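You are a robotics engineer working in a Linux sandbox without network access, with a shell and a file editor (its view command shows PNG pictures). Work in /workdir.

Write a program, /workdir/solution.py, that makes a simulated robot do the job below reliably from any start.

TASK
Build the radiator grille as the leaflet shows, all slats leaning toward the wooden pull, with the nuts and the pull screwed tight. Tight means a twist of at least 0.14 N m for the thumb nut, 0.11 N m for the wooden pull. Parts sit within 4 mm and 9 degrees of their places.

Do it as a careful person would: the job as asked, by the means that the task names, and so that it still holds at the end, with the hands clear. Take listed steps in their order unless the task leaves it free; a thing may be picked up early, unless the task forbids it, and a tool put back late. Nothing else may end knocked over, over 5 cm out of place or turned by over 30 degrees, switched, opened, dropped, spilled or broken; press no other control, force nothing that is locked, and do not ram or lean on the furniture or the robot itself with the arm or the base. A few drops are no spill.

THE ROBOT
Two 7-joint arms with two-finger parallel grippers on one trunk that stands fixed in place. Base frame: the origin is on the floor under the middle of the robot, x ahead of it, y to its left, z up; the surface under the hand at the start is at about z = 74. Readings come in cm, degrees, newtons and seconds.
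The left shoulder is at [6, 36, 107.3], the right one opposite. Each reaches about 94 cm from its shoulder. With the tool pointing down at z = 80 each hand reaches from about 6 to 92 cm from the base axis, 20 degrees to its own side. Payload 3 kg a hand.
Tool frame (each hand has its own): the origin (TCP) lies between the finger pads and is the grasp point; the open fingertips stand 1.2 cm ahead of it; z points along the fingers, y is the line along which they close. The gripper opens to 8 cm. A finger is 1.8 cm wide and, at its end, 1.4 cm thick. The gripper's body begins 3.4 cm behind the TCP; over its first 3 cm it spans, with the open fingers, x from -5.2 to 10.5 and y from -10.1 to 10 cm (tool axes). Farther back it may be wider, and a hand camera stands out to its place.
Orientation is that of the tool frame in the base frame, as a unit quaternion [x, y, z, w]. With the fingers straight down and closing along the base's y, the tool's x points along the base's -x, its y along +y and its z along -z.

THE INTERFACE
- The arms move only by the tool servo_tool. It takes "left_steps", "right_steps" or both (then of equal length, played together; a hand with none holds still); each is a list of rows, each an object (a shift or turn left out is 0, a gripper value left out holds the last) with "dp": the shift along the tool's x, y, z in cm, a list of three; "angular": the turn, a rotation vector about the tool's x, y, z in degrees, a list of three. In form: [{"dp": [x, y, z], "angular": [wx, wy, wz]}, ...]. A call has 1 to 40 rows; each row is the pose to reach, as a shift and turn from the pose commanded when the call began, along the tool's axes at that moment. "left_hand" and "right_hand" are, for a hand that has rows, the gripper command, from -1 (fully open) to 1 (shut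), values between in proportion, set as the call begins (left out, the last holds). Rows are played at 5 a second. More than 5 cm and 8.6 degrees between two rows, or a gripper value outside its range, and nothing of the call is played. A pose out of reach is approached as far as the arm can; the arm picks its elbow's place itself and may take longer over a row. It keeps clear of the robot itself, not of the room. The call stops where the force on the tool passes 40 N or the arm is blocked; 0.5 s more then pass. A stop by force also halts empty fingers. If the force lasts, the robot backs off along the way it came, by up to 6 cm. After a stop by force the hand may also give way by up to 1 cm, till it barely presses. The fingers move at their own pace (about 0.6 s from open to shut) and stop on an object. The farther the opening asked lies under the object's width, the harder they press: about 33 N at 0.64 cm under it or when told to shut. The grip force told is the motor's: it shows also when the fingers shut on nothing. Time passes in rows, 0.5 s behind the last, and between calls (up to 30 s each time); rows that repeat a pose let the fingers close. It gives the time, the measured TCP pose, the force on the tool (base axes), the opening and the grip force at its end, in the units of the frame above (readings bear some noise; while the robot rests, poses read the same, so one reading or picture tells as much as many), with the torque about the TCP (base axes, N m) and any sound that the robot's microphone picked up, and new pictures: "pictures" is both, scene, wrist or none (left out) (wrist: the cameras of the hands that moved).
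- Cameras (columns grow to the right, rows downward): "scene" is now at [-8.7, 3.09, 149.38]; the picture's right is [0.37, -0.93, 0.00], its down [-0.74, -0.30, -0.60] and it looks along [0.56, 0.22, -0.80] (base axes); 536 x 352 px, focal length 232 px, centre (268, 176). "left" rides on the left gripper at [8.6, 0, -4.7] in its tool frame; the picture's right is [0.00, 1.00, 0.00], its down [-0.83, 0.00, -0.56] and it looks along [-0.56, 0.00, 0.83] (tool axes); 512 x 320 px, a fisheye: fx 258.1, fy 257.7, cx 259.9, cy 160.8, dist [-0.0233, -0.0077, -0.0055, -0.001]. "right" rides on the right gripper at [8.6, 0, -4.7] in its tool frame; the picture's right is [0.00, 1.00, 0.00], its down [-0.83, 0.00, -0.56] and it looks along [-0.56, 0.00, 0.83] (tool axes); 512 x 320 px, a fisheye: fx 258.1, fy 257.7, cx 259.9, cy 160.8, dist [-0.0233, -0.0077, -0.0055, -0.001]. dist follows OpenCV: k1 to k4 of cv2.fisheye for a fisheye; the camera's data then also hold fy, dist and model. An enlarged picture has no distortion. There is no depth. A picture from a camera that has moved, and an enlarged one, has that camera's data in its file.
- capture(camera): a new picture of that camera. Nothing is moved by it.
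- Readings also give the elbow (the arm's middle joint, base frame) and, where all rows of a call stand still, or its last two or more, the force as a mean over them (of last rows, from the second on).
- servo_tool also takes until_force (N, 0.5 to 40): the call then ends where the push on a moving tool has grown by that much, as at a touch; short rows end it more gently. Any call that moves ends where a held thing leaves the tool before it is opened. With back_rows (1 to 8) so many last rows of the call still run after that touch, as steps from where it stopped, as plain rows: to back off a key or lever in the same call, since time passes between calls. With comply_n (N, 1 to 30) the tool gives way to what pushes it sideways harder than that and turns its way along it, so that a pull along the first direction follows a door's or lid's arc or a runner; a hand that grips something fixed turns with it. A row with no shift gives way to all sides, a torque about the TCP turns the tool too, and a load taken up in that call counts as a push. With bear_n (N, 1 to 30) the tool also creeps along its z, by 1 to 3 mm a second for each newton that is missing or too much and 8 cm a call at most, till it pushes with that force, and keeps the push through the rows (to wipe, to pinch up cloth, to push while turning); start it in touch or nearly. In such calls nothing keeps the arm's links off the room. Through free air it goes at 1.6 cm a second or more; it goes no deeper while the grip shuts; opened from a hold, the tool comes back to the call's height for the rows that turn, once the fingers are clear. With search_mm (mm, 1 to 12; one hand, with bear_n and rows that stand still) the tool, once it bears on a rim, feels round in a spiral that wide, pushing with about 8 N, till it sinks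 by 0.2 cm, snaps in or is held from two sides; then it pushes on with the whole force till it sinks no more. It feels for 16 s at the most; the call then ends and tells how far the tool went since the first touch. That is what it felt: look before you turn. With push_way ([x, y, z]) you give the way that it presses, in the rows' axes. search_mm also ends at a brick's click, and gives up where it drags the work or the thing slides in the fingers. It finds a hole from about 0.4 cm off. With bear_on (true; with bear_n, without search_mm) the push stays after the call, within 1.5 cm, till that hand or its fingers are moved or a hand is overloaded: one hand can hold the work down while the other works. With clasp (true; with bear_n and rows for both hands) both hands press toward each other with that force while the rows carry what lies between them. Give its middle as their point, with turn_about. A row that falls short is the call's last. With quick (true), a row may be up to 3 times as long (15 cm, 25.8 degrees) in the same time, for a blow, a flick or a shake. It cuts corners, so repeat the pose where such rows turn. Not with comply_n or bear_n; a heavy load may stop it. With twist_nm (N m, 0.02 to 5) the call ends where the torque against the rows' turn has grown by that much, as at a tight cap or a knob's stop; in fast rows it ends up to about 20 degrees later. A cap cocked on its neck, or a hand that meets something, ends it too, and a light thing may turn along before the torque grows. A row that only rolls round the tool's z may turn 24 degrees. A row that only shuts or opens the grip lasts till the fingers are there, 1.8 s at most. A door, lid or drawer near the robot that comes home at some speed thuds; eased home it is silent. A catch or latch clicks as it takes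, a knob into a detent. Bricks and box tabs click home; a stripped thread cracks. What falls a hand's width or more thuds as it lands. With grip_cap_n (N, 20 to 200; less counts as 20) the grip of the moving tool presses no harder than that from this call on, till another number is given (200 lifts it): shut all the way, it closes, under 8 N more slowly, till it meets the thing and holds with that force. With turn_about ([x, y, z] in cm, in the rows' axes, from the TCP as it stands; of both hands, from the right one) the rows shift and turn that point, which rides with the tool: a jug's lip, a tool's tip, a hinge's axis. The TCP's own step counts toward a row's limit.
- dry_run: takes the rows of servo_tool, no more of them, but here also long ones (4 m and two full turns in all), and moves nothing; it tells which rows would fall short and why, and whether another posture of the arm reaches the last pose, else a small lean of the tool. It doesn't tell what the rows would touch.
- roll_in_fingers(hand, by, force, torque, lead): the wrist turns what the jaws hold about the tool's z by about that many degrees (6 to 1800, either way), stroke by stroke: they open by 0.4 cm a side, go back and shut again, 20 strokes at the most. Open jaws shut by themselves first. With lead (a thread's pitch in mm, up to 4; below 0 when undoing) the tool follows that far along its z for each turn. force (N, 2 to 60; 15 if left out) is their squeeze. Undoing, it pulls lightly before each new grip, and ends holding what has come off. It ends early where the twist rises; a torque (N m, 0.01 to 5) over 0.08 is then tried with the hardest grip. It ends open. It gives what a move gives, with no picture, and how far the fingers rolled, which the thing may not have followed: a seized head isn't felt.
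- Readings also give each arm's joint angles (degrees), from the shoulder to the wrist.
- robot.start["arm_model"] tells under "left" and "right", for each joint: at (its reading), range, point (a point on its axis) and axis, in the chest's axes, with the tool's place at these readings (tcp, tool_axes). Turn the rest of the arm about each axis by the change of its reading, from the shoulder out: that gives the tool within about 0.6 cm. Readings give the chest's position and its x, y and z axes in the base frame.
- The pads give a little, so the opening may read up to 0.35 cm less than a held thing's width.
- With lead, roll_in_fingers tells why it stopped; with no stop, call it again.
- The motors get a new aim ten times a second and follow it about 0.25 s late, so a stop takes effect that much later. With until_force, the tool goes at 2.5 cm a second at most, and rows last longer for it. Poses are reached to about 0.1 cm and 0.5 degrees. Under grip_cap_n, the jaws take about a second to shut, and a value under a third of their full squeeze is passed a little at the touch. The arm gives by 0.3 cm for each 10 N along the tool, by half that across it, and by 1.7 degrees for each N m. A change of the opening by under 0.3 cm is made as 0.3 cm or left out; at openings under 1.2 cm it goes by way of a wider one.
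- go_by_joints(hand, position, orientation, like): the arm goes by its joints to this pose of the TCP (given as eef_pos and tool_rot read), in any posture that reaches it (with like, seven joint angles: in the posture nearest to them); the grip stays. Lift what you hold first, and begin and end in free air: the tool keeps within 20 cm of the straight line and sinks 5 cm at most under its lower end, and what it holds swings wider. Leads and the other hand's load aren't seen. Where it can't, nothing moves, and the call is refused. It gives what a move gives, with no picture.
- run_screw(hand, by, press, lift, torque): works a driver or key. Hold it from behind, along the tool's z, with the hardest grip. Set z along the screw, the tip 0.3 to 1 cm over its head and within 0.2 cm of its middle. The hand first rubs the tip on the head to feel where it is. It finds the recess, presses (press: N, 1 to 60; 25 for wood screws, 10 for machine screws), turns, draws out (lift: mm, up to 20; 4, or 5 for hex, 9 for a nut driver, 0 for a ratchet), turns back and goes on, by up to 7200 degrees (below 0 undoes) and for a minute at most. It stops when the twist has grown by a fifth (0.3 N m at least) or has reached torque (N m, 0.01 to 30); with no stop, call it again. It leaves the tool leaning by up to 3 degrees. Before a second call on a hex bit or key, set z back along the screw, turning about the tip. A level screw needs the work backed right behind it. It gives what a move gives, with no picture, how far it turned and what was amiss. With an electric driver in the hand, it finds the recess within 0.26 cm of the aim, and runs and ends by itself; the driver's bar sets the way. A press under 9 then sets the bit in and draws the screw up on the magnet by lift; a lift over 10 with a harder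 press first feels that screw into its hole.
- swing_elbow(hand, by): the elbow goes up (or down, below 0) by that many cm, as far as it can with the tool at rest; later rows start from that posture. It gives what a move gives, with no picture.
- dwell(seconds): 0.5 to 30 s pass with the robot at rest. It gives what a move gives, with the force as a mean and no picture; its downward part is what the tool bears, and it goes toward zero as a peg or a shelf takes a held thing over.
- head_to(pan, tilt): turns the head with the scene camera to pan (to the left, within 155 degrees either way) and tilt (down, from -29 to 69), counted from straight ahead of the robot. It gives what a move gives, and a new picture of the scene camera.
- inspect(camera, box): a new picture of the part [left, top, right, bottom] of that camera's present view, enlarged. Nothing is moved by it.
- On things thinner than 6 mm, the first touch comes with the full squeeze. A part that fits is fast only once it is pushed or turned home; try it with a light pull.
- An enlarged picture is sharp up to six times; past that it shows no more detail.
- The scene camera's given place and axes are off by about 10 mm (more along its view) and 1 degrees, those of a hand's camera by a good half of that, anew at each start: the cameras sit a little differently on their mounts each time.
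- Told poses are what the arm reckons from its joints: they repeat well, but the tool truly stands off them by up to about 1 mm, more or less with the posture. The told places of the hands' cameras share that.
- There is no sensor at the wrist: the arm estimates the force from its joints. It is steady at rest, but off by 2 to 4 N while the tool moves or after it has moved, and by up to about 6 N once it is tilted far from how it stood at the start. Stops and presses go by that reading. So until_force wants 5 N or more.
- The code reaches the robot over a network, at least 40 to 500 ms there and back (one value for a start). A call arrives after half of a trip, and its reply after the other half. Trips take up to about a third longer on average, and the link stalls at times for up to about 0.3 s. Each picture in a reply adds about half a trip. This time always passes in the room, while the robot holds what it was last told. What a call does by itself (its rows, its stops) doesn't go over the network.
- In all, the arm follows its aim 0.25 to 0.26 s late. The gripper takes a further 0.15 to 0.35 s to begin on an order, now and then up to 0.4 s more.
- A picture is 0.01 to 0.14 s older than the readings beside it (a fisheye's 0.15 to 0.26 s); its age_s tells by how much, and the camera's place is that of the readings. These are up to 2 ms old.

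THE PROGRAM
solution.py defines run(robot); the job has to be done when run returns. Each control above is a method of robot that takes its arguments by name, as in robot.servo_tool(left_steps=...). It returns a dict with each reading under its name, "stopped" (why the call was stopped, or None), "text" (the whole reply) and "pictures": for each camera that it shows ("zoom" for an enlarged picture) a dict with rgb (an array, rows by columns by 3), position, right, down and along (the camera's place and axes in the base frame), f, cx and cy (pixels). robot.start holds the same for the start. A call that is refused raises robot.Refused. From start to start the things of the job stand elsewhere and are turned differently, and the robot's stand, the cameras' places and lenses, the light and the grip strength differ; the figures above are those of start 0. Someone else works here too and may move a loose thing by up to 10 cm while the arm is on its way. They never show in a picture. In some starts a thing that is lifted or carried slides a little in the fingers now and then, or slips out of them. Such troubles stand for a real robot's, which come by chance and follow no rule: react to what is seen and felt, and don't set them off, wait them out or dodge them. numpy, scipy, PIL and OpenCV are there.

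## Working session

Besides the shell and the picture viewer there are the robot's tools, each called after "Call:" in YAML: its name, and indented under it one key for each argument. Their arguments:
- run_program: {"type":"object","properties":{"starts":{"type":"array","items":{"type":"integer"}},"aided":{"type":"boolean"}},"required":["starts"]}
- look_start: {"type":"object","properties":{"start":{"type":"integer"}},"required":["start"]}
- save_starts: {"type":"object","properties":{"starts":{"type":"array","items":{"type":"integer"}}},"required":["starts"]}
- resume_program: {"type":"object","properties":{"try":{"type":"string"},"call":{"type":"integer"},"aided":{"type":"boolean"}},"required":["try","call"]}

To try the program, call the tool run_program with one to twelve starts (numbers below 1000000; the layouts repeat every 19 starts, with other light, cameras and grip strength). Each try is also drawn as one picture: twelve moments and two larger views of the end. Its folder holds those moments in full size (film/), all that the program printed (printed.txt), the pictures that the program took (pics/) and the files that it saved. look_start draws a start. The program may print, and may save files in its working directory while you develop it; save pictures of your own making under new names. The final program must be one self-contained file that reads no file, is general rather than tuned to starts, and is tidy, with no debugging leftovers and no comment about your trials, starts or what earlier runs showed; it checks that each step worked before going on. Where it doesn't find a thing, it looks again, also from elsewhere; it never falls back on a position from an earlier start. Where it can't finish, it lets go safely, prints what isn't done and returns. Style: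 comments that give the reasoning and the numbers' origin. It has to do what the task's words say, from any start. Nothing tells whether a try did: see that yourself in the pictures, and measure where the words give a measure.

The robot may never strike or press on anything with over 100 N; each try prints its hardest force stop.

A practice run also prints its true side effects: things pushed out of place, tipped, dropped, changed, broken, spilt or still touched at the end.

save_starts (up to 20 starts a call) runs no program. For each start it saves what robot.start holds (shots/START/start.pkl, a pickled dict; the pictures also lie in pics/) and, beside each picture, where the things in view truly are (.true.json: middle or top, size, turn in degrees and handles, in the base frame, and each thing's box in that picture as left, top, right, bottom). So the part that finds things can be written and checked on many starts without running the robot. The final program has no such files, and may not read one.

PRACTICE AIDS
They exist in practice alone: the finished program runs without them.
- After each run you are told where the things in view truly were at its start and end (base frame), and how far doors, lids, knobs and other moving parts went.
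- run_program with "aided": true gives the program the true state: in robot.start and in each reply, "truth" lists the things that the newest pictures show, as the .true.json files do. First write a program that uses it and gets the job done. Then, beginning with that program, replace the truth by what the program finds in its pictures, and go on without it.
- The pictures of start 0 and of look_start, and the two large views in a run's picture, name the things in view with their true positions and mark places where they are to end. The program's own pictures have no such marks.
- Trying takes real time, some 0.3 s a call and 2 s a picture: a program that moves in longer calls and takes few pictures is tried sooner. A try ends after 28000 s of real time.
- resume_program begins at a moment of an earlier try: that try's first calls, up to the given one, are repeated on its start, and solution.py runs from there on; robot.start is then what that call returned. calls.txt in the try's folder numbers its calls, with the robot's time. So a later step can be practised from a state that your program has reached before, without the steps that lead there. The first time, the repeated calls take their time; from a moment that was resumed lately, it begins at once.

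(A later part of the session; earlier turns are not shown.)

```bash
cd /workdir/dev/src; cat 20_vision.py 25_find.py
```

```text
# ----------------------------------------------------------------------------------------------
# Pictures, and fitting shapes to their edges
# ----------------------------------------------------------------------------------------------

class Mount:
    """How a camera truly sits against its told place. It is learnt from the pictures of each run."""

    def __init__(self, shift_cm, turn_degrees):
        self.pose = self.anchor = Pose()
        self.spread = np.r_[shift_cm * np.array([1, 1, 2.5]), [np.radians(turn_degrees)] * 3]  # more along its view
        self.bench_tint = None  # the bench top's colour in this camera, which carries its colour cast

    def step(self, step):
        self.pose = self.pose.stepped(step)


class View:
    """A picture with its camera's data; blockers are the robot's own parts that stand in it."""

    def __init__(self, picture, mount, blockers=()):
        self.rgb = picture["rgb"].astype(np.float32)
        axes = np.column_stack([picture["right"], picture["down"], picture["along"]])
        self.told = Pose(picture["position"], Rotation.from_matrix(axes).as_matrix())
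        self.focal = np.array([picture["f"], picture.get("fy", picture["f"])])
        self.centre = np.array([picture["cx"], picture["cy"]])
        self.fisheye = picture.get("dist")
        self.mount, self.blockers = mount, list(blockers)

    @property
    def pose(self):
        return self.told @ self.mount.pose

    def project(self, points):
        """Pixel places (column, row); points behind the camera come out far off the picture."""
        local = self.pose.local(points)
        across, depth = local[..., :2], local[..., 2:]
        if self.fisheye is None:
            plane = across / np.maximum(depth, 1e-3)
        else:
            radius = np.linalg.norm(across, axis=-1, keepdims=True) + 1e-9
            angle = np.minimum(np.arctan2(radius, depth), 1.3)
            bend = 1 + sum(k * angle ** (2 * n + 2) for n, k in enumerate(self.fisheye))
            plane = across / radius * angle * bend
        return plane * self.focal + self.centre - PIXEL_CENTRE

    def holds(self, pixels, margin=3):
        size = np.array(self.rgb.shape[1::-1])
        inside = ((pixels >= margin) & (pixels <= size - 1 - margin)).all(-1)
        if self.fisheye is not None:  # the lens's image circle ends about 57 degrees off its axis
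            inside &= np.linalg.norm((pixels - self.centre) / self.focal, axis=-1) < 0.94
        return inside

    def clear_of(self, points, things=()):
        """Which points are hidden neither by the robot nor by the given things."""
        clear, eye = np.ones(len(points), bool), self.pose.p
        for thing in [*things, *self.blockers]:
            if clear.any():
                clear[clear] = ~thing.hides(points[clear], eye)
        return clear

    def sees(self, points, things=()):
        seen = self.holds(self.project(points))
        seen[seen] = self.clear_of(points[seen], things)
        return seen

    def colours(self, pixels):
        """Colours at an array (rows, columns, 2) of pixel places."""
        return cv2.remap(self.rgb, pixels.astype(np.float32), None, cv2.INTER_LINEAR,
                         borderMode=cv2.BORDER_REPLICATE)

    def pixels_per_cm(self, point):
        return self.focal[0] / np.linalg.norm(point - self.pose.p)


class Edges:
    """The samples of a thing's edges that one view can see."""

    def __init__(self, view, thing, others):
        shape, pose = thing.shape, thing.pose
        to_eye = pose.local(view.pose.p) - shape.points
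        facing = np.einsum("nfk,nk->nf", shape.faces, to_eye)
        keep = facing[:, 0] * facing[:, 1] <= 0
        keep &= np.abs((unit(to_eye) * shape.tangents).sum(1)) < 0.97  # edges seen end on have no direction
        keep[keep] = view.sees(pose.at(shape.points[keep]), [thing, *others])
        self.view, self.thing = view, thing
        self.points, self.tangents = shape.points[keep], shape.tangents[keep]

    def in_picture(self):
        """Pixel places, the edges' normals there, and how far a sample crosses its edge per cm of shift."""
        points = self.thing.pose.at(self.points)
        pixels = self.view.project(points)
        slopes = np.stack([(self.view.project(points + 1e-3 * axis) - pixels) / 1e-3 for axis in (X, Y, Z)], -1)
        along = unit(np.einsum("nij,nj->ni", slopes, self.tangents @ self.thing.pose.R.T))
        normals = np.c_[-along[:, 1], along[:, 0]]
        return pixels, normals, np.einsum("ni,nij->nj", normals, slopes)

    def contrast(self, pixels, normals, offsets):
        """Edge strength along each normal, relative to the local brightness, so that shade doesn't matter."""
        along = np.c_[normals[:, 1], -normals[:, 0]]
        steps = np.r_[offsets[0] - 1, offsets[0] - 0.5, offsets, offsets[-1] + 0.5, offsets[-1] + 1]
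        places = pixels[:, None] + steps[None, :, None] * normals[:, None]
        colours = sum(self.view.colours(places + k * along[:, None]) for k in (-2, -1, 0, 1, 2)) / 5
        change = colours[:, 4:] + colours[:, 3:-1] - colours[:, 1:-3] - colours[:, :-4]
        level = uniform_filter1d(colours.mean(2), 13, axis=1)[:, 2:-2]
        return np.linalg.norm(change, axis=2) / (level + 15)

    def measure(self, reach_cm):
        """For each sample: pixels from the model's edge to the picture's, its weight, and in_picture's slopes."""
        pixels, normals, slopes = self.in_picture()
        reach = np.maximum(reach_cm * np.linalg.norm(slopes, axis=1), 2.0)
        half = min(np.ceil(reach.max()), 60)
        offsets = np.arange(-half, half + 0.25, 0.5)
        strength = self.contrast(pixels, normals, offsets)
        peak = np.zeros_like(strength)
        middle = strength[:, 1:-1]
        peak[:, 1:-1] = middle * ((middle >= strength[:, :-2]) & (middle > strength[:, 2:]))
        nearness = np.clip(1 - (offsets / reach[:, None]) ** 2, 0, None)
        best = (peak / (peak + 0.5) * nearness).argmax(1).clip(1, len(offsets) - 2)
        rows = np.arange(len(best))
        before, top, after = (strength[rows, best + k] for k in (-1, 0, 1))
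        gap = offsets[best] + 0.25 * (before - after) / np.minimum(before - 2 * top + after, -1e-6)
        found = peak[rows, best] * (nearness[rows, best] > 0)
        return np.where(found > 0, gap, 0), np.clip((found - EDGE_FAINT) / EDGE_CLEAR, 0, 1), slopes


PIXEL_CENTRE = 0.5   # the cameras' cx and cy count from a pixel's corner, arrays from its middle
EDGE_FAINT = 0.08    # edge strength that grain alone reaches
EDGE_CLEAR = 0.25    # this much more, and an edge counts in full

# How far a fit may move a thing along and about three axes (cm, radians); 0 keeps that freedom fixed.
FIXED = np.zeros(6)
ON_TABLE = np.array([3, 3, 0, 0, 0, 0.3])
LEVEL = np.array([3, 3, 1, 0, 0, 0.3])
FREE = np.array([3, 3, 3, 0.3, 0.3, 0.3])
# How far from the model's edges (cm) a fit looks for the picture's, round by round.
FINE = (0.35, 0.25, 0.15, 0.1, 0.1)
ROUGH = (0.8, 0.6, 0.4, 0.3, 0.2, 0.15, 0.1)
WIDE = (2.0, 1.5, 1.2, *ROUGH)


class Group:
    """Things that a fit moves as one, along and about the axes of a pivot (or the base's, at the first thing)."""

    def __init__(self, things, spread, pivot=None):
        self.things, self.spread = things, spread
        self.pose = self.anchor = pivot or Pose(things[0].pose.p)
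        self.places = [self.pose.inverse() @ thing.pose for thing in things]

    def step(self, step):
        self.pose = self.pose.stepped(step)
        for thing, place in zip(self.things, self.places):
            thing.pose = self.pose @ place


def fit(views, groups, others=(), mounts=(), reaches=FINE, unseen=0.0):
    """Moves groups of things, and camera mounts, till the shapes' edges lie on those in the pictures.

    Each round looks for edges within one of the reaches and solves a robust least-squares problem.
    Returns, for each group, the share of its visible edge samples that have an edge where they should
    (or unseen, where next to nothing of it is in view).
    """
    movers = [*groups, *mounts]
    things = list(dict.fromkeys([*(thing for group in groups for thing in group.things), *others]))
    prior = 1 / np.maximum(np.concatenate([mover.spread for mover in movers]), 1e-7) ** 2
    for round_, reach in enumerate(reaches):
        if round_ % 3 == 0:  # what hides what changes little from round to round
            all_edges = [(k, Edges(view, thing, [other for other in things if other is not thing]))
                         for view in views for k, group in enumerate(groups) for thing in group.things]
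        rows, gaps, weights, scales, owners = [], [], [], [], []
        for k, edges in all_edges:
            if len(edges.points) < 3:
                continue
            gap, weight, slopes = edges.measure(reach)
            row, view, points = np.zeros((len(gap), len(prior))), edges.view, edges.thing.pose.at(edges.points)
            for mover, axes, sign in ((groups[k], groups[k].pose, 1), (view.mount, view.pose, -1)):
                if mover in movers:
                    own, column = slopes @ axes.R, 6 * movers.index(mover)
                    row[:, column:column + 6] = sign * np.c_[own, np.cross(axes.local(points), own)]
            # Gaps are judged in cm at the thing, but never finer than the pixels allow.
            per_cm = np.maximum(np.linalg.norm(slopes, axis=1), 1e-6)
            sigma = np.hypot(0.02 * per_cm, 0.4)
            rows.append(row / sigma[:, None])
            gaps.append(gap / sigma)
            weights.append(weight)
            scales.append(np.maximum(reach * per_cm / 4, 0.6) / sigma)
            owners.append(np.full(len(gap), k))
        if not rows:
            return [unseen] * len(groups)
        rows, gaps, weights, scales, owners = map(np.concatenate, (rows, gaps, weights, scales, owners))
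        moved = np.concatenate([mover.anchor.step_to(mover.pose) for mover in movers])
        step = np.zeros(len(prior))
        for widen in (3, 2, 1, 1, 1):
            # Neighbouring samples share their errors, so about ten of them count as one against the prior.
            w = 0.1 * weights / (1 + ((gaps - rows @ step) / (scales * widen)) ** 2) ** 2
            step = np.linalg.solve(rows.T @ (rows * w[:, None]) + np.diag(prior), rows.T @ (w * gaps) - prior * moved)
        for k, mover in enumerate(movers):
            mover.step(step[6 * k:6 * k + 6])
    hit = (weights > 0.2) * (np.abs(gaps - rows @ step) < 2.2)
    return [hit[owners == k].mean() if (owners == k).sum() >= 12 else unseen for k in range(len(groups))]


def align(views, sightings, group):
    """First guess of a camera's mount: it has to bring each view's own sighting of a thing to one true place."""
    mount, thing = views[0].mount, group.things[0]
    corners = np.vstack(thing.shape.corners)[::16]
    wanted = [view.project(pose.at(corners)) for view, pose in zip(views, sightings)]
    spread = np.r_[mount.spread, group.spread]

    def misses(scaled):
        mount.pose, group.pose = mount.anchor, group.anchor
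        mount.step((scaled * spread)[:6])
        group.step((scaled * spread)[6:])
        shown = [view.project(thing.pose.at(corners)) - pixels for view, pixels in zip(views, wanted)]
        return np.r_[np.ravel(shown) / 3, scaled]

    misses(least_squares(misses, np.zeros(12), loss="soft_l1").x)


# ----------------------------------------------------------------------------------------------
# Finding things
# ----------------------------------------------------------------------------------------------

def tint(colours):
    """Log brightness, redness and yellowness. The last two hardly change with light and shade."""
    red, green, blue = np.moveaxis(np.log(colours + 4), -1, 0)
    return np.stack([(red + green + blue) / 3, red - green, green - blue], -1)


class Map:
    """Pictures from one place, laid out on a level plane: what lies in that plane shows in its true size."""

    CELL = 0.25

    def __init__(self, views, height, area):
        (x0, y0), (x1, y1) = area
        self.corner, self.eye = np.array([x0, y0, height]), views[0].pose.p
        xs, ys = np.meshgrid(np.arange(x0, x1, self.CELL), np.arange(y0, y1, self.CELL))
        self.points = np.dstack([xs, ys, np.full(xs.shape, height)])
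        colours, self.seen = np.zeros(self.points.shape, np.float32), np.zeros(xs.shape, bool)
        for view in sorted(views, key=lambda view: view.focal[0]):  # the sharpest view goes on top
            pixels = view.project(self.points)
            inside = view.holds(pixels)
            colours[inside] = view.colours(pixels)[inside]
            self.seen |= inside
        coarse = self.points[::4, ::4]
        blocked = ~views[0].clear_of(coarse.reshape(-1, 3)).reshape(coarse.shape[:2])
        self.seen &= ~np.kron(blocked, np.ones((4, 4), bool))[:xs.shape[0], :xs.shape[1]]
        self.tint = tint(cv2.GaussianBlur(colours, (0, 0), 0.6))
        mount = views[0].mount
        if mount.bench_tint is None:  # in a camera's first, wide look, the bench is the commonest colour
            tints = self.tint[self.seen][::7]
            cells, counts = np.unique((tints[:, 1:] * 10).round(), axis=0, return_counts=True)
            near = np.abs(tints[:, 1:] * 10 - cells[counts.argmax()]).max(1) < 1
            mount.bench_tint = np.median(tints[near], axis=0)
        self.tint = (self.tint - mount.bench_tint).astype(np.float32) * self.seen[..., None]
        self.bare = self.seen & (np.abs(self.tint[..., 1]) < 0.14) & (np.abs(self.tint[..., 2]) < 0.35)

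    def cells(self, points):
        """Column and row at which points in space show."""
        points = np.asarray(points, float)
        stretch = (self.eye[2] - self.corner[2]) / np.maximum(self.eye[2] - points[..., 2:], 1.0)
        return (self.eye + (points - self.eye) * stretch - self.corner)[..., :2] / self.CELL

    def cover(self, things, margin=0.0):
        """The cells in which these things show."""
        mask = np.zeros(self.seen.shape, np.uint8)
        for thing in things:
            for corners in thing.shape.corners:
                hull = cv2.convexHull((self.cells(thing.pose.at(corners)) * 16).clip(-1e6, 1e6).astype(np.int32))
                cv2.fillConvexPoly(mask, hull, 1, shift=4)
        brush = np.ones((2 * round(abs(margin) / self.CELL) + 1,) * 2)
        return (cv2.dilate if margin > 0 else cv2.erode)(mask, brush) > 0

    def like(self, name):
        """How well each cell's colour suits a kind of part, from 0 to 1."""
        low, high = np.array(TINTS[name], np.float32).T
        return (1 - np.maximum(low - self.tint, self.tint - high).max(2) / 0.1).clip(0, 1) * self.seen

    def rectangles(self, length, width, like, around, count):
        """The best places (score, x, y, yaw) for a rectangle with edges, like inside it and around round it."""
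        cell, (rows, columns) = self.CELL, self.seen.shape
        half = np.array([length, width]) / 2 / cell
        box = tuple(max(1, 2 * round(h - 0.5) + 1) for h in half)
        ring = tuple(size + 8 for size in box)
        layers = np.dstack([self.tint * (1, 2, 1), like, around, self.seen]).astype(np.float32)
        used = np.argwhere(like > 0.5)[:, ::-1]
        found = []
        for yaw in np.arange(0, 180, 180 if length == width else min(15, 70 / length)) if len(used) else ():
            R = turn(Z, -yaw)[:2, :2]
            low, high = (used @ R.T).min(0) - 8, (used @ R.T).max(0) + 8
            size = tuple((high - low).astype(int))
            shades, rest = (cv2.warpAffine(layers[..., k:k + 3], np.c_[R, -low], size) for k in (0, 3))
            inside = cv2.blur(rest[..., 0], box)
            score = inside * (cv2.blur(rest[..., 1], ring) * np.prod(ring) - cv2.blur(rest[..., 1], box) * np.prod(box))
            score /= np.prod(ring) - np.prod(box)
            whole = cv2.erode(rest[..., 2], np.ones((3, 3)))
            for axis, weight in ((0, 0.5), (1, 1.0)):  # the ends, then the long sides
                slope = cv2.Sobel(shades, -1, 1 - axis, axis)
                edge = np.minimum(np.sqrt(cv2.transform(slope * slope, np.ones((1, 3)))) / 1.6, 1) * whole
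                edge = cv2.blur(edge, (box[0], 1) if axis else (1, box[1]))
                shift = max(1, round(half[axis]))
                one, other = np.roll(edge, shift, 1 - axis), np.roll(edge, -shift, 1 - axis)
                score += inside * weight * (np.minimum(one, other) * 0.7 + np.maximum(one, other) * 0.3)
            peaks = np.argwhere((score >= cv2.dilate(score, np.ones((5, box[0] // 2 | 1)))) & (inside > 0.45))
            for row, column in peaks[np.argsort(-score[tuple(peaks.T)])[:count]]:
                found.append((score[row, column], *(self.corner[:2] + (low + (column, row)) @ R * cell), yaw))
        best = []
        for place in sorted(found, reverse=True):
            offsets = [flat(x, y, 0, yaw).local((*place[1:3], 0)) for _, x, y, yaw in best]
            if all(abs(u) > length / 2 or abs(v) > max(width / 2, 1) for u, v, _ in offsets) and len(best) < count:
                best.append(place)
        return best


# Ranges of (brightness, redness, yellowness) against the bench top, as sampled from pictures of the kit.
TINTS = {"frame": [(-3, 3), (0.6, 2.0), (0.3, 2.0)], "strip": [(-3, 3), (0.54, 2.0), (0.25, 2.0)],
         "rail": [(-3, 3), (0.3, 0.6), (0.0, 0.55)], "slat": [(-3, 3), (0.13, 0.42), (-0.2, 0.45)],
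         "nut": [(-3, 3), (0.3, 0.75), (0.45, 2.0)], "pull": [(-3, 0.1), (0.36, 1.5), (-0.2, 0.45)],
         "leaflet": [(0, 3), (0.22, 0.5), (-0.4, 0.03)]}

# The ways a part can rest: the length and width of what shows from above, that face's height over the
# bench, and the part's pose against the middle of its footprint.
LYING_PULL = Pose((-PULL_HEIGHT / 2, 0, PULL_PROFILE[0][0]), turn(Y, 90 - PULL_SLOPE))
RESTS = {
    "frame": [(29.4, 11.0, FRAME_BED, Pose())],  # its window
    "rail": [(35, 2.2, 3.0, Pose())],
    "strip": [(35, 2.2, STRIP_REST + STRIP_HEIGHT, Pose((0, 0, STRIP_REST)))],
    "slat": [(17, 0.5, SLAT_REST + SLAT_HEIGHT, Pose((0, 0, SLAT_REST)))],
    "nut": [(2.0, 2.0, 0.8, Pose())],
    "pull": [(4.7, 2.4, 1.25, LYING_PULL)],
}
# What the outline from above leaves open, as shifts and turns to try: a rail's slots repeat, and rail
# and pull each have a front and a back.
DOUBTS = {"rail": [(shift, twist) for shift in (0, -SLOT_PITCH, SLOT_PITCH) for twist in (0, 180)],
          "pull": [(0, twist) for twist in (0, -20, 20, 180, 160, 200)]}
SURE = 0.45  # true sightings score above this, false ones below


def sightings(name, rests, views, area, known, count):
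    """Looks for parts of one kind in what the known things leave unexplained.

    Returns up to count things, the surest first; sureness is the share of a thing's edges that
    show times the share of its outline that has its colour.
    """
    found = []
    for length, width, height, resting in rests:
        plan = Map(views, TABLE + height, area)
        hidden = plan.cover(known, 0.25) | ~plan.seen
        like, around = np.where(hidden, 0.3, plan.like(name)), plan.bare | hidden
        inside = plan.bare * cv2.dilate(like, np.ones((61, 61))) if name == "frame" else like
        for score, x, y, yaw in plan.rectangles(length, width, inside, like if name == "frame" else around, count + 2 + count // 3):
            trials = []
            for shift, twist in DOUBTS.get(name, [(0, 0)]):
                thing = part(name, flat(x, y, TABLE, yaw + twist).moved(shift) @ resting)
                # The frame is sought before the camera's true place is known, so it may seem to be off the table.
                spread, reaches = (FREE, WIDE) if name == "frame" else (ON_TABLE, ROUGH)
                share, = fit(views, [Group([thing], spread)], known, reaches=reaches)
                outline = plan.cover([thing], -0.25)
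                shown = outline & ~hidden
                ring = plan.cover([thing], 1.0) & ~plan.cover([thing], 0.5)
                if shown.sum() >= 8:
                    thing.sureness = share * like[shown].mean() * (around[ring].mean() if length < 10 else 1)
                    thing.sureness *= min(1, 2.5 * shown.sum() / outline.sum())  # a mere sliver proves little
                    thing.score, thing.share = score, share  #DBG
                    trials.append(thing)
            found += sorted(trials, key=lambda thing: -thing.sureness)[:1]
    kept = []
    for thing in sorted(found, key=lambda thing: -thing.sureness):
        if thing.sureness > SURE and not any(overlap(thing, other) for other in kept):
            kept.append(thing)
    return kept[:count]


def overlap(a, b):
    """Whether two sightings claim the same room: the middle line of one runs through the other."""
    low, high = b.shape.bounds
    return box_distance(b.pose.local(a.pose.at(a.shape.spine)), low, high).min() < 0.3


def find_leaflets(views):
    """Large sheets of paper that stand on the bench. The foot of each is its long side toward the robot."""
    plan = Map(views, TABLE, ((45, -90), (115, 80)))
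    paper = cv2.morphologyEx((plan.like("leaflet") > 0.5).astype(np.uint8), cv2.MORPH_CLOSE, np.ones((3, 3)))
    count, labels, stats, _ = cv2.connectedComponentsWithStats(cv2.morphologyEx(paper, cv2.MORPH_OPEN, np.ones((4, 4))))
    leaflets = []
    for label in np.flatnonzero(stats[:, cv2.CC_STAT_AREA] * plan.CELL ** 2 > 80)[1:]:
        hull = cv2.convexHull(plan.points[labels == label][:, :2].astype(np.float32), clockwise=True)
        corners = cv2.approxPolyDP(hull, 0.8, True)[:, 0]
        sides = np.roll(corners, -1, 0) - corners
        k = (sides[:, 1] - np.abs(sides[:, 0])).argmax()
        # If only a part of the foot shows, it is the part nearer the middle of the view.
        along = unit(sides[k])
        ends = sorted([corners[k] + 21 * along, corners[k] + sides[k] - 21 * along], key=lambda end: -abs(end[1] - 15))
        foot = flat(*ends[0], TABLE, heading(along) - 90)
        leaflets.append(part("leaflet", foot.turned(Y, LEAFLET_LEAN)))
        fit(views, [Group(leaflets[-1:], np.array([1, 1, 0, 0, 0.03, 0.05]), foot)], reaches=ROUGH)
    return leaflets


def bench_edges(views, area):
    """Where the bench top ends toward the robot (x) and on the left (y)."""
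    plan = Map(views, TABLE, area)
    top = cv2.morphologyEx(plan.bare.astype(np.uint8), cv2.MORPH_OPEN, np.ones((5, 5)))
    _, labels, stats, _ = cv2.connectedComponentsWithStats(top)
    wide = np.flatnonzero(stats[:, cv2.CC_STAT_AREA] * plan.CELL ** 2 > 200)[1:]
    top = np.isin(labels, wide)
    fronts = [row[on, 0].min() for row, on in zip(plan.points, top) if on.sum() > 40]
    lefts = [column[on, 1].max() for column, on in zip(plan.points.swapaxes(0, 1), top.T) if on.sum() > 40]
    return np.median(fronts), np.percentile(lefts, 80)
```

```bash
cd /workdir/dev/src; cat 40_bench.py 90_debug.py; cat ../build.py ../r ../lib.py ../feas.py
```

```text
# ----------------------------------------------------------------------------------------------
# What lies where
# ----------------------------------------------------------------------------------------------

AREA = ((18, -40), (92, 78))   # the part of the bench that is searched: about what the arms can reach
KIT = {"strip": 2, "rail": 2, "slat": SLOTS, "pull": 1, "nut": 4}
MATCH = 0.55                   # a shape in its true place finds well over this share of its edges
CLUTTER_TOP = 3.5              # the other things on the bench (tea boxes, card) are no higher
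# The hands' cameras look at these places for what the head can't see, behind a shoulder or behind a part.
LOOKOUTS = {"left": [(36, 54), (62, 52), (68, 30), (42, 26)], "right": [(68, 4), (68, -22), (42, -24), (42, 0)]}


def around(point, reach):
    return point[:2] - reach, point[:2] + reach


def corners_of(things, margin=0.0):
    """The corners of the things' bounding boxes."""
    boxes = [(thing.pose, thing.shape.bounds[0] - margin, thing.shape.bounds[1] + margin) for thing in things]
    return np.vstack([pose.at(list(product(*zip(low, high)))) for pose, low, high in boxes])


def in_a_row(slats):
    """The largest set of these slats that stands side by side."""
    rows = [[other for other in slats if abs(wrap(other.pose.yaw - slat.pose.yaw, 180)) < 6
             and abs(slat.pose.local(other.pose.p)[0]) < 3] for slat in slats]
    return max(rows, key=len, default=[])


def hand_boxes(opening):
    """Boxes round fingertips, fingers, body and camera in the tool's axes, drawn out backward along the way in."""
    boxes = [((-5.2, -10.1, -30), (3.2, 10.1, -PALM)), ((6.5, -2, -30), (10.5, 2, -PALM))]
    for front, thickness in ((TIP, 1.45), (0.2, 1.7), (-0.9, 2.3)):
        boxes += [((-0.9, opening / 2, -30), (0.9, opening / 2 + thickness, front)),
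                  ((-0.9, -opening / 2 - thickness, -30), (0.9, -opening / 2, front))]
    return np.array(boxes)


class Bench:
    def __init__(self, body):
        self.body = body
        self.frame = None
        self.loose, self.fitted = [], []      # the parts that wait, and those in the grille
        self.holders = []                     # the slats' rack and the strips' stand
        self.clutter = np.zeros((0, 3))       # points on whatever else stands on the bench

    @property
    def things(self):
        return [self.frame, *self.fitted, *self.loose, *self.body.room.leaflets, *self.holders]

    def others(self, *these):
        return [thing for thing in self.things if thing not in these]

    def waiting(self, name):
        return [thing for thing in self.loose if thing.name == name]

    def missing(self):
        """How many parts of each kind aren't accounted for."""
        counts = {name: count - sum(thing.name == name for thing in self.things) for name, count in KIT.items()}
        return {name: count for name, count in counts.items() if count > 0}

    def grille(self, without=None):
        """The frame with what is in it, to be fitted to pictures as one: it slides on the bench at a light push."""
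        return Group([self.frame, *(thing for thing in self.fitted if thing is not without)], ON_TABLE)

    def overview(self):
        """The bench from the head, in four enlarged parts, with both arms out of the way."""
        for arm in self.body.arms:
            arm.park()
        return [self.body.look(list(product(xs, ys, (TABLE, TABLE + 3))))
                for xs in ((16, 56), (52, 94)) for ys in ((-40, 21), (17, 80))]

    def get_bearings(self, pan, tilt):
        """Finds the frame and the room, learns on the frame how the three cameras truly sit, and finds the kit."""
        body = self.body
        for arm in body.right, body.left:
            arm.park()
        body.aim_head(pan, tilt)
        views = self.overview()
        self.frame = self.sight_frame(views, AREA)
        self.map_room(views)
        self.calibrate(body.left)
        self.calibrate(body.right)
        views = self.overview()
        align(views[:1], [self.sight_frame(views, AREA).pose], Group([self.frame], FIXED + 1e-6))
        share, = fit(views, [Group([self.frame], FIXED)], mounts=[body.mount], reaches=ROUGH)
        log("scene share", share, body.mount.pose.p, np.degrees(Pose().step_to(body.mount.pose)[3:]))  #DBG
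        if share < 0.7:
            raise Trouble("the head's camera and the hands' don't agree on the frame")
        self.map_room(views)
        self.take_stock(views, RESTS)

    def sight_frame(self, views, area):
        """The frame as these views show it, turned the same way round as it was last seen."""
        found = sightings("frame", RESTS["frame"], views, area, [], 1)
        if not found:
            raise Trouble("the frame isn't to be seen")
        frame, = found
        if self.frame is not None and abs(wrap(frame.pose.yaw - self.frame.pose.yaw)) > 90:
            frame.pose = frame.pose.turned(Z, 180)
        return frame

    def map_room(self, views):
        views, room = [self.body.whole["scene"], *views], self.body.room
        room.front, room.left = bench_edges(views, ((10, -40), (92, 90)))
        room.leaflets = find_leaflets(views)
        log("room", room.front, room.left, [(l.pose.p[:2], round(l.pose.yaw)) for l in room.leaflets])  #DBG

    def calibrate(self, arm):
        """Only with the right mount do views from different sides put the frame in one place."""
        frame, views, poses = self.frame, [], []
        frame.pose = flat(*frame.pose.p[:2], TABLE, frame.pose.yaw)
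        outward = heading(frame.pose.p - arm.chain.points[0])
        for swing, pitch, along in ((0, 20, 0), (-55, 10, 4), (-25, 0, -5), (25, 25, 5), (60, 10, -4)):
            target = frame.pose.at((along, 0, FRAME_BED))
            arm.travel(arm.viewpoint(target, 27, outward + swing, pitch))
            view = arm.look(corners_of([frame], 2))
            with suppress(Trouble):  # three good views are enough
                poses.append(self.sight_frame([view], around(frame.pose.p, 40)).pose)
                views.append(view)
        if len(views) < 3:
            raise Trouble(f"the {arm.side} camera doesn't see the frame")
        align(views, poses, Group([frame], ON_TABLE + 1e-6))
        share, = fit(views, [Group([frame], ON_TABLE)], mounts=[arm.mount], reaches=ROUGH)
        log(arm.side, len(views), "share", share, "mount", arm.mount.pose.p, np.degrees(Pose().step_to(arm.mount.pose)[3:]), "frame", frame.pose.p, frame.pose.yaw)  #DBG
        if share < 0.7:
            raise Trouble(f"the {arm.side} camera's views of the frame don't agree")
        # The pull's stud is grey; at the other end the same spot shows red wood.
        spots = [frame.pose.at([(end * PULL_STUD_X, 0, FRAME_BED + z) for z in (0.2, 0.4, 0.6)]) for end in (1, -1)]
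        redness = [np.median([tint(view.colours(view.project(spot)[None]))[..., 1] for view in views
                              if view.sees(spot).all()]) for spot in spots]
        log("stud redness", np.array(redness))  #DBG
        if redness[0] > redness[1]:
            frame.pose = frame.pose.turned(Z, 180)
        arm.park()

    def survey(self):
        """After a mishap: where is everything now?"""
        views = self.overview()
        share, = fit(views, [self.grille()], self.things, reaches=ROUGH)
        log("survey: grille", share, self.frame.pose.p, self.frame.pose.yaw)  #DBG
        if share < MATCH:
            raise Trouble("the frame isn't to be seen")
        # What was known stays, unless the pictures show it gone.
        self.loose = [thing for thing in self.loose
                      if fit(views, [Group([thing], ON_TABLE / 10)], self.others(thing), unseen=1)[0] > MATCH]
        self.take_stock(views, RESTS)

    def take_stock(self, views, rests):
        """Finds the parts that aren't accounted for: in the head's views, then with the hands' cameras."""
        self.find_missing(views, AREA, rests)
        for arm in self.body.arms:
            for x, y in LOOKOUTS[arm.side]:
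                if self.missing():
                    target = np.array([x, y, TABLE])
                    arm.travel(arm.viewpoint(target, 28, heading(target - arm.chain.points[0]), 20))
                    self.find_missing([arm.look()], around(target, 26), rests)
            arm.park()
        for name, holder in ("strip", "stand"), ("slat", "rack"):
            poses = [thing.pose for thing in self.waiting(name)]
            if len(poses) > 1 and all(known.name != holder for known in self.holders):
                x, y, _ = np.mean([pose.p for pose in poses], 0)
                self.holders.append(part(holder, flat(x, y, TABLE, poses[0].yaw)))
        plan = Map(views, TABLE, AREA)
        strange = plan.seen & ~plan.bare & ~plan.cover(self.things, 1.5)
        strange = cv2.morphologyEx(strange.astype(np.uint8), cv2.MORPH_OPEN, np.ones((7, 7))) > 0
        points = plan.points[::3, ::3][strange[::3, ::3]]
        self.clutter = points[points[:, 0] > self.body.room.front + 1] + CLUTTER_TOP * Z

    def find_missing(self, views, area, rests):
        """Each kind found explains away a part of the picture, so the large parts come first."""
        for name, count in self.missing().items():
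            found = sightings(name, rests[name], views, area, self.things, count + 2 * (name == "slat"))
            if name == "slat":  # other pale edges can pass for a slat, but they don't stand in the rack's row
                row = in_a_row(self.waiting(name) + found)
                found = [slat for slat in found if slat in row]
            self.loose += found[:count]
            log(name, [(t.pose.p[:2].round(1).tolist(), round(t.pose.yaw), round(float(t.sureness), 2)) for t in found])  #DBG

    def clearance(self, pose, opening, ignore=()):
        """The least distance from the hand at a pose, and on its way in along its z, to anything on the bench."""
        points = [self.clutter, *(thing.pose.at(thing.shape.points) for thing in self.others(*ignore))]
        points = pose.local(np.vstack(points))
        points = points[np.abs(points[:, :2]).max(1) < 14]
        boxes = hand_boxes(opening)
        gaps = [box_distance(points, low, high).min(initial=3) for low, high in boxes]
        outline = pose.at([corner for low, high in boxes for corner in product(*zip(low, high))])
        # The bench's height is known better than anything on it, so the hand may come nearer to it.
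        return min(*gaps, 3 * (outline[:, 2].min() - TABLE), self.body.room.gaps(outline, 0).min())

    def free_spots(self, thing, R):
        """Poses for a thing, lying as R has it, on bare bench with room for the fingers; the middle comes first."""
        corners = np.vstack(thing.shape.corners) @ R.T
        rest = Pose(-np.r_[corners.mean(0)[:2], corners[:, 2].min()], R)
        places = sorted(product(range(30, 72, 3), range(-30, 46, 3)), key=lambda at: np.hypot(at[0] - 48, at[1]))
        clutter = self.clutter[:, :2]
        for place, yaw in product(places, range(0, 360, 45)):
            pose = flat(*place, TABLE, yaw) @ rest
            spine = pose.at(thing.shape.spine)
            if spine[:, 0].min() > self.body.room.front + 3 and all(
                    box_distance(other.pose.local(spine), *other.shape.bounds).min() > 3.3 for other in self.others(thing)
            ) and np.linalg.norm(spine[:, None, :2] - clutter, axis=2).min(initial=9) > 3.3:
                yield pose
def dump(B, name):  #DBG
    import io  #DBG
    class P(pickle.Pickler):  #DBG
        def persistent_id(self, o):  #DBG
            if o is B.body.robot: return ('robot',)  #DBG
            if isinstance(o, Shape):  #DBG
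                for k, v in SHAPES.items():  #DBG
                    if v is o: return ('shape', k)  #DBG
            if isinstance(o, type) and globals().get(o.__name__) is o: return ('class', o.__name__)  #DBG
            if isinstance(o, np.ndarray) and o.ndim == 3 and o.size > 100000: return ('image', o.shape)  #DBG
    with open(name, 'wb') as f: P(f, 2).dump(B)  #DBG
def undump(f, robot):  #DBG
    class U(pickle.Unpickler):  #DBG
        def persistent_load(self, k):  #DBG
            return robot if k[0] == 'robot' else SHAPES[k[1]] if k[0] == 'shape' else globals()[k[1]] if k[0] == 'class' else np.zeros(k[1], np.float32)  #DBG
    return U(f).load()  #DBG
def resume(robot, path):  #DBG
    F = undump(open(path, 'rb'), robot)  #DBG
    F.body.call('dwell', seconds=0.5)  #DBG
    return F  #DBG
import sys,glob,re
# build.py [extra.py] : src + optional test main;  --final strips the debug lines
final='--final' in sys.argv; extra=[a for a in sys.argv[1:] if not a.startswith('--')]
src=''.join(open(f).read() for f in sorted(glob.glob('/workdir/dev/src/*.py')))
for f in extra: src+='\n\n'+open(f).read()
if final: src=''.join(l for l in src.splitlines(True) if not l.rstrip().endswith('#DBG'))
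open('/workdir/solution.py','w').write(src.rstrip()+'\n')
compile(src,'solution.py','exec')
#!/bin/bash
# run a snippet from stdin with lib loaded
cd /workdir/dev; { echo "from truth import *"; cat; } > /workdir/dev/_snip.py; python3 _snip.py "$@"
import glob, json, pickle, os
_src=''.join(open(f).read() for f in sorted(glob.glob('/workdir/dev/src/*.py')))
open('/tmp/_all.py','w').write(_src)
exec(compile(_src,'/tmp/_all.py','exec'))
np.set_printoptions(precision=3,suppress=True,linewidth=170)
def loadpic(f):
    p={k:(np.array(v) if isinstance(v,list) else v) for k,v in json.load(open(f[:-4]+'.json')).items()}
    p['rgb']=cv2.imread(f)[...,::-1].copy(); return p
def overlay(view,things,sc=2,gain=1.0,others=(),rot=False):
    im=(255*np.clip(view.rgb*gain/255.,0,1)**0.7).astype(np.uint8)
    im=cv2.resize(im,None,fx=sc,fy=sc,interpolation=cv2.INTER_CUBIC)
    for t in things:
        e=Edges(view,t,[o for o in (*things,*others) if o is not t])
        if not len(e.points): continue
        px=view.project(t.pose.at(e.points))
        for u in (px+0.5)*sc-0.5:
            cv2.circle(im,(int(round(u[0]*8)),int(round(u[1]*8))),6,(0,255,255),-1,cv2.LINE_AA,3)
    return im[::-1,::-1].copy() if rot else im
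def plane(view,pose,ur,vr,s,gain=1,grid=1):
    us=np.arange(ur[0],ur[1]-1e-6,1/s); vs=np.arange(vr[1],vr[0]+1e-6,-1/s)
    P=np.stack([*np.meshgrid(us,vs),np.zeros((len(vs),len(us)))],-1)
    im=cv2.remap(view.rgb,view.project(pose.at(P)).astype(np.float32),None,cv2.INTER_CUBIC)
    im=(255*np.clip(im/255.*gain,0,1)**0.7).astype(np.uint8).copy()
    if grid:
        for u in np.arange(np.ceil(ur[0]/grid)*grid,ur[1],grid):
            x=int(round((u-ur[0])*s)); cv2.line(im,(x,0),(x,8),(255,255,0),1); cv2.putText(im,'%g'%u,(x+1,20),0,0.4,(255,255,0),1)
            for v in np.arange(np.ceil(vr[0]/grid)*grid,vr[1],grid):
                y=int(round((vr[1]-v)*s)); cv2.circle(im,(x,y),1,(0,255,255),-1)
        for v in np.arange(np.ceil(vr[0]/grid)*grid,vr[1],grid):
            y=int(round((vr[1]-v)*s)); cv2.putText(im,'%g'%v,(1,y),0,0.4,(255,255,0),1)
    return im
def tile(ims,cols,f='/workdir/out/a.png'):
    H=max(i.shape[0] for i in ims); W=max(i.shape[1] for i in ims); rows=(len(ims)+cols-1)//cols
    M=np.zeros((rows*H,cols*W,3),np.uint8)
    for k,i in enumerate(ims):
        if i.ndim==2: i=np.dstack([i]*3)
        M[k//cols*H:k//cols*H+i.shape[0],k%cols*W:k%cols*W+i.shape[1]]=i
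    cv2.imwrite(f,M[...,::-1])
class Rb: pass
def state(path):
    return undump(open(path,'rb'),Rb())
def runpics(run):
    return sorted(glob.glob(f'/workdir/runs/{run}/pics/*.png'))
def plot(B,f='/workdir/out/a.png',s=8):
    im=np.full((80*s,125*s,3),255,np.uint8)
    def dots(p,c,r):
        for x,y in p[:,:2]: cv2.circle(im,(int((80-y)*s),int((95-x)*s)),r,c,-1)
    dots(B.clutter,(0,0,255),2)
    for t in B.things: dots(t.pose.at(t.shape.points) if len(t.shape.points) else corners_of([t]),(0,0,0),0)
    cv2.imwrite(f,im)
def sceneviews(run,F,k=1):
    """k-th overview of a run"""
    V=[];fs=[f for f in runpics(run) if 'zoom' in f]
    for f in fs:
        P=loadpic(f)
        if P['position'][2]>140: V.append(View(P,F.body.mount,[a.at_home for a in F.body.arms]))
    return V[4*k:4*k+4] if k>=0 else V[-4:]
import sys,time; sys.path.insert(0,'/workdir/dev')
from sv import *
import lib
os.chdir('/tmp')
def bench(s):
    Bd,W,V=load(s); T=truth(s%19)
    p,R,Bd.mount.bench_tint=pickle.load(open(f'/workdir/out/sm{s}.pkl','rb')); Bd.mount.pose=Pose(p,R)
    F=Fitter(Bd.robot); F.body=F.bench.body=Bd; B=F.bench
    Bd.whole['scene']=W
    B.frame=part('frame',T['frame'][0]); B.map_room(V)
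    old=dict(LOOKOUTS); LOOKOUTS.update(left=[],right=[])
    for a in Bd.arms: a.aim=a.home
    B.take_stock(V,RESTS); LOOKOUTS.update(old)
    return F,T,V
if __name__=='__main__':
  for s in map(int,sys.argv[1:]):
    t=time.time(); F,T,V=bench(s); B=F.bench
    bad=[(th.name,th.pose.p[:2].round(),round(th.sureness,2)) for th in B.loose if th.name in T and min(np.linalg.norm(th.pose.p-p.p) for p in T[th.name])>0.7]
    line='%d yaw %d miss %s bad %s '%(s,B.frame.pose.yaw,B.missing(),bad)
    dump(F,f'/workdir/out/bench{s}.pkl')
    for name in SEATS:
        line+=' | '+name
        while F.free_seats(name) and B.waiting(name):
            seats=F.free_seats(name)[:1 if name=='slat' else 9]
            th,(e,*way)=F.choose(B.waiting(name),seats)
            if e<(CRAMPED if name in SHIFTING_GRIPS else np.inf):
                line+=' %s%.0f'%(way[0].side[0],e); place=way[3]
            else:
                ch=[(F.easiest(a,th,th.pose,g)[0],a.side[0],k,i) for a in F.body.arms for k,G in (('G',GRIPS),('T',TURNING_GRIPS),('S',SHIFTING_GRIPS)) for i,g in enumerate(G.get(name,()))]
                line+=' RELAY'+''.join('(%.0f%s%s%d)'%least([c for c in ch if c[2]==k]) for k in sorted({c[2] for c in ch}))
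                place=B.frame.pose@min(seats,key=lambda q:-(B.frame.pose@q).p[1])
                line+='put'+str([round(min(F.easiest(a,th,place,GRIPS[name][0])[0],999)) for a in F.body.arms])
            th.pose=place; B.loose.remove(th); B.fitted.append(th)
    sw=min(B.clearance(B.frame.pose@q@y@GRIPS[n][0].pose.shifted(0.1*Z),GRIPS[n][0].opening,B.others(*B.body.room.leaflets)) for n in('nut',) for q in SEATS[n] for y in SYMMETRY[n])
    print(line,'sweep %.1f'%sw,'%.0fs'%(time.time()-t),flush=True)
```

```bash
cd /workdir/dev/src; cat 50_skills.py
```

```text
# ----------------------------------------------------------------------------------------------
# Where the parts go, and how they can be held
# ----------------------------------------------------------------------------------------------

def slat_seat(k):
    middle = Pose((slot_middle(k, 1.74), 0, FRAME_BED + 1.74), turn(Y, LEAN))  # its lower corner on the slot's floor
    return middle.turned(Z, 90).moved(z=-SLAT_HEIGHT / 2)


# The places in the frame, in the leaflet's order. The slats go in from the end far from the pull.
SEATS = {"rail": [flat(0, side * STUD_Y, FRAME_BED) for side in (-1, 1)],
         "slat": [slat_seat(k) for k in range(SLOTS)],
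         "strip": [flat(0, side * STUD_Y, FRAME_BED + RAIL_HEIGHT) for side in (-1, 1)],
         "nut": [flat(end * STUD_X, side * STUD_Y, FRAME_BED + RAIL_HEIGHT + STRIP_HEIGHT)
                 for end in (-1, 1) for side in (-1, 1)],
         "pull": [flat(PULL_STUD_X, 0, FRAME_BED)]}
# Turns about its z that leave a part as it was.
SYMMETRY = {name: [flat(0, 0, 0, yaw) for yaw in range(0, 360, step)]
            for name, step in {"rail": 360, "strip": 180, "slat": 180, "nut": 30, "pull": 30}.items()}


class Grip:
    """A tool pose in a part's axes, and the part's width there. With then, the other hand takes over by that grip."""

    def __init__(self, pose, width, then=None):
        self.pose, self.width, self.then = pose, width, then
        self.opening = width + 0.8


def from_above(x, height, yaw=0.0):
    return flat(x, 0, height, yaw) @ Pose(R=DOWN)


# The grips by which parts are fitted. The fingertips stay clear of what is under or beside the part in its
# seat; a rail is held by a tooth, and a slat so that its near end shows in the hand's camera.
GRIPS = {"rail": [Grip(from_above(-0.9, RAIL_HEIGHT, yaw), 2.2) for yaw in (0, 180)],
         "slat": [Grip(from_above(-1, SLAT_HEIGHT), 0.6)],
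         "strip": [Grip(from_above(0, TIP + 0.15), 2.2)],
         "nut": [Grip(from_above(0, TIP + 0.15), 2.2)],
         "pull": [Grip(from_above(0, 4.5), 2.8)]}


def down_to_the_bench(x, yaw, tilt=0):
    """A tool pose with the fingertips 2 mm over the bench; a tilt above 0 lifts the camera's side."""
    height = 0.2 + TIP * np.cos(np.radians(tilt)) + 0.9 * abs(np.sin(np.radians(tilt)))
    return from_above(x, height, yaw).turned(Y, tilt)


def on_lying_pull(along, yaw, tilt=0):
    """The same over the lying pull, this far from its foot, in the pull's axes."""
    return LYING_PULL.inverse() @ down_to_the_bench(along - PULL_HEIGHT / 2, yaw, tilt)


# A part that lies the wrong way up is taken by one hand and handed to the other. The cameras point
# away from each other, which leaves about 1.5 cm between the hands.
TURNING_GRIPS = {"pull": [Grip(on_lying_pull(0.85, 0), 2.2, Grip(from_above(0, 4.5, 180), 2.8))]}
# Where something is in the way of that, the part is first moved to a free spot by any grip that gets at it.
TILTS = (0, -15, 12, 24, 35)
SHIFTING_GRIPS = {"nut": [Grip(down_to_the_bench(0, 0, tilt), 2.2) for tilt in TILTS],
                  "pull": [Grip(on_lying_pull(along, yaw + back, tilt), width)
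                           for along, yaw, width in ((0.85, 0, 2.2), (PULL_HEIGHT / 2, 90, PULL_HEIGHT))
                           for back in (0, 180) for tilt in TILTS]}


# ----------------------------------------------------------------------------------------------
# Getting a part into the right hand
# ----------------------------------------------------------------------------------------------

TOUCH = 7.0     # N; the force reading is off by up to 4 N while the tool moves
CRAMPED = 20.0  # the effort of a pose that is taken only where there is no other
# How a part may shift in the fingers: along the pads and about the line between them.
IN_HAND = np.array([0.5, 0.05, 0.3, 0.005, 0.05, 0.01])


class Handler:
    def __init__(self, robot):
        self.body = Body(robot)
        self.bench = Bench(self.body)

    def effort(self, arm, thing, pose, grip):
        """How awkward it is to take a thing, or let it go, at a pose; infinite where it can't be done."""
        tool = pose @ grip.pose
        if tool.R[2, 2] > -0.75:  # a hand that leans farther than this is down among the other things
            return np.inf
        room = self.bench.clearance(tool, grip.opening, [thing])
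        if room < -0.3:  # the hand's boxes are about that much larger than the hand
            return np.inf
        return arm.plan([above(tool), tool])[1] + 10 * max(0, 0.5 - room) + CRAMPED * (room < 0)

    def easiest(self, arm, thing, pose, grip):
        """Of the poses that are as good as this one for the thing, the (effort, pose) that suits the arm best."""
        return least((self.effort(arm, thing, pose @ same, grip), pose @ same) for same in SYMMETRY[thing.name])

    def choose(self, things, seats):
        """Shares the things out among the seats, and returns the easiest pair as (thing, way).

        The way is (effort, arm, grip, the thing's pose, its place); its effort is infinite where no hand reaches both.
        """
        frame, ways = self.bench.frame.pose, [[(np.inf,)] * len(seats) for _ in things]
        for arm, grip in product(self.body.arms, GRIPS[things[0].name]):
            takes = [self.easiest(arm, thing, thing.pose, grip) for thing in things]
            puts = [self.easiest(arm, things[0], frame @ seat, grip) for seat in seats]
            for (i, (take, pose)), (k, (put, place)) in product(enumerate(takes), enumerate(puts)):
                ways[i][k] = least([ways[i][k], (take + put, arm, grip, pose, place)])
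        pairs = zip(*linear_sum_assignment([[min(way[0], 200) for way in row] for row in ways]))
        return min(((things[i], ways[i][k]) for i, k in pairs), key=lambda pair: pair[1][0])

    def fetch(self, name, seats):
        """Gets a part into a hand that can fit it in one of the seats. Returns that arm and the seat."""
        frame = self.bench.frame
        for leg in range(4):
            things = self.bench.waiting(name)
            if not things:
                raise Trouble(f"no {name} is to be seen")
            # One that has fallen on the frame is in the way of the rest.
            things = [thing for thing in things if overlap(thing, frame)] or things
            thing, (effort, *way) = self.choose(things, seats)
            if effort < (CRAMPED if leg == 0 and name in SHIFTING_GRIPS else np.inf):
                arm, grip, thing.pose, place = way
                log("choose", arm.side, name, thing.pose.p, round((thing.pose @ grip.pose).yaw), "place", place.p, round((place @ grip.pose).yaw), "cost", effort)  #DBG
                seat = frame.pose.inverse() @ place
                self.take(arm, thing, grip)
                return arm, seat
            arm = self.take_somehow(thing)
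            if arm.grip.then:
                arm = self.hand_over(arm)
                effort, place = least(self.easiest(arm, thing, frame.pose @ seat, arm.grip) for seat in seats)
                if effort < np.inf:
                    return arm, frame.pose.inverse() @ place
            self.set_down(arm)
        raise Trouble(f"no hand reaches both the {name} and its place")

    def take_somehow(self, thing):
        """Takes a part that has to be turned over, or brought within the other arm's reach. Returns the arm."""
        choices = []
        for arm, (grips, detour) in product(self.body.arms, ((GRIPS, 0), (TURNING_GRIPS, 0), (SHIFTING_GRIPS, 10))):
            for grip in grips.get(thing.name, ()):
                effort, pose = self.easiest(arm, thing, thing.pose, grip)
                choices.append((effort + detour, arm, grip, pose))
        effort, arm, grip, pose = least(choices)
        if effort == np.inf:
            raise Trouble(f"no hand can get at the {thing.name}")
        thing.pose = pose
        log("somehow", arm.side, thing.name, thing.pose.p, "tool z", (pose @ grip.pose).R[:, 2], "width", grip.width, "then", grip.then is not None, "cost", effort)  #DBG
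        self.take(arm, thing, grip)
        return arm

    def take(self, arm, thing, grip):
        arm.other.park()
        arm.travel(above(thing.pose @ grip.pose).moved(x=2), thing.pose @ grip.pose)
        arm.set_opening(grip.opening)
        self.sight(thing, arm.look(corners_of([thing], 2)), ON_TABLE)
        arm.slide((thing.pose @ grip.pose).moved(z=-2.5))
        self.sight(thing, arm.look(), ON_TABLE / 30)  # a last look, with the fingertips just over it
        if arm.feel(thing.pose @ grip.pose, TOUCH) > 0.3:
            raise Trouble(f"the fingers met something on the way down to the {thing.name}")
        thing.lay = thing.pose.R
        self.grasp(arm, thing, grip)
        arm.rise()
        self.check_load(arm)

    def sight(self, thing, view, spread):
        before = thing.pose  #DBG
        share, = fit([view], [Group([thing], spread)], self.bench.others(thing), reaches=ROUGH)
        log("  sight", share, thing.pose.p, thing.pose.yaw, "moved", np.array(before.apart(thing.pose)))  #DBG
        if share < MATCH:
            self.bench.loose.remove(thing)
            raise Trouble(f"the {thing.name} isn't where it was seen")

    def grasp(self, arm, thing, grip):
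        arm.set_opening(0)
        if not self.holds(arm, grip):
            raise Trouble(f"the fingers shut to {arm.opening} cm, which isn't the {thing.name}'s width")
        arm.load, arm.grip, arm.hold = thing, grip, arm.pose.inverse() @ thing.pose

    @staticmethod
    def holds(arm, grip):
        return abs(arm.opening - grip.width + 0.15) < 0.3  # the pads give, so the opening reads a little less

    def check_load(self, arm):
        if not self.holds(arm, arm.grip):
            raise Trouble(f"the fingers stand at {arm.opening} cm: the {arm.load.name} isn't held as it was")

    def look_at_load(self, arm, grille=False):
        """Sees how the part sits in the fingers; with the grille in the same picture, the camera's errors cancel."""
        view, thing = arm.look(), arm.load
        self.check_load(arm)
        before, held = self.bench.frame.pose, arm.hold  #DBG
        groups = [Group([thing], IN_HAND, arm.pose), *([self.bench.grille()] if grille else [])]
        shares = fit([view], groups, self.bench.things, reaches=ROUGH)
        arm.hold = arm.pose.inverse() @ thing.pose
        log("  load", np.array(shares), "frame moved", (self.bench.frame.pose.p - before.p)[:2], self.bench.frame.pose.yaw - before.yaw, "slid", arm.hold.p - held.p, np.degrees(Rotation.from_matrix(arm.hold.R @ held.R.T).as_rotvec()))  #DBG
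        if shares[0] < MATCH:
            raise Trouble(f"the {thing.name} has shifted in the fingers")
        if shares[-1] < MATCH:
            raise Trouble("the frame isn't where it was seen")

    def let_go(self, arm):
        arm.load = None
        arm.set_opening(arm.grip.opening)
        arm.slide(arm.aim.moved(z=-3))

    def hand_over(self, giver):
        """The hands meet in a V over the middle of the bench. Returns the arm that has the part afterwards."""
        taker, thing, grip = giver.other, giver.load, giver.grip.then
        tools = giver.grip.pose, grip.pose
        level = Rotation.align_vectors([-Z], [unit(tools[0].R[:, 2] + tools[1].R[:, 2])])[0].as_matrix()
        choices = [(np.inf,)]
        for x, yaw in product((46, 54), range(0, 360, 20)):
            pose = flat(x, 0, CARRY + 2, yaw) @ Pose(R=level)
            giving, give = giver.plan([pose @ tools[0]])
            taking, take = taker.plan([(pose @ tools[1]).moved(z=-8), pose @ tools[1]])
            if give + take < np.inf:
                forearm = slice(None, -len(Chain.HAND))
                gap = giver.balls(giving).gaps(taker.balls(taking).centres[forearm], Chain.RADII[forearm]).min()
                choices.append((give + take + max(0, 12 - gap), pose))
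        effort, *pose = least(choices)
        if effort == np.inf:
            raise Trouble("the hands can't meet")
        log("hand over", pose[0].p, "cost", effort)  #DBG
        giver.travel(pose[0] @ tools[0])
        taker.set_opening(grip.opening)
        taker.travel((thing.pose @ grip.pose).moved(z=-8), thing.pose @ grip.pose)
        self.look_at_load(giver)
        goal = thing.pose @ grip.pose
        taker.slide(goal.moved(z=-3.5))
        if taker.feel(goal, TOUCH) > 0.3:
            raise Trouble(f"the {taker.side} hand met something on its way to the {thing.name}")
        self.grasp(taker, thing, grip)
        thing.lay = np.eye(3)
        self.let_go(giver)
        giver.slide(giver.aim.moved(z=-6))
        giver.park()
        self.check_load(taker)
        return taker

    def set_down(self, arm):
        """Puts the load on a free spot of the bench, if possible one where either hand can take it."""
        thing, held, choices = arm.load, Grip(arm.hold.inverse(), arm.grip.width), [(np.inf,)]
        onward = GRIPS[thing.name] + TURNING_GRIPS.get(thing.name, [])
        for pose in islice(self.bench.free_spots(thing, thing.lay), 0, 150, 3):
            effort = self.effort(arm, thing, pose, held)
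            if effort < np.inf:
                effort += sum(min(20, *(self.easiest(either, thing, pose, grip)[0] for grip in onward))
                              for either in self.body.arms)
                choices.append((effort, pose))
            if effort < 8:
                break
        effort, *pose = least(choices)
        if effort == np.inf:
            raise Trouble(f"there is no free spot for the {thing.name}")
        log("set down", thing.name, pose[0].p, pose[0].yaw, "cost", effort)  #DBG
        goal = pose[0] @ held.pose
        arm.other.park()
        arm.travel(above(goal), goal)
        arm.slide(goal.moved(z=-3))
        arm.feel(goal, TOUCH, 0.3)
        self.let_go(arm)
        thing.pose = pose[0]
```

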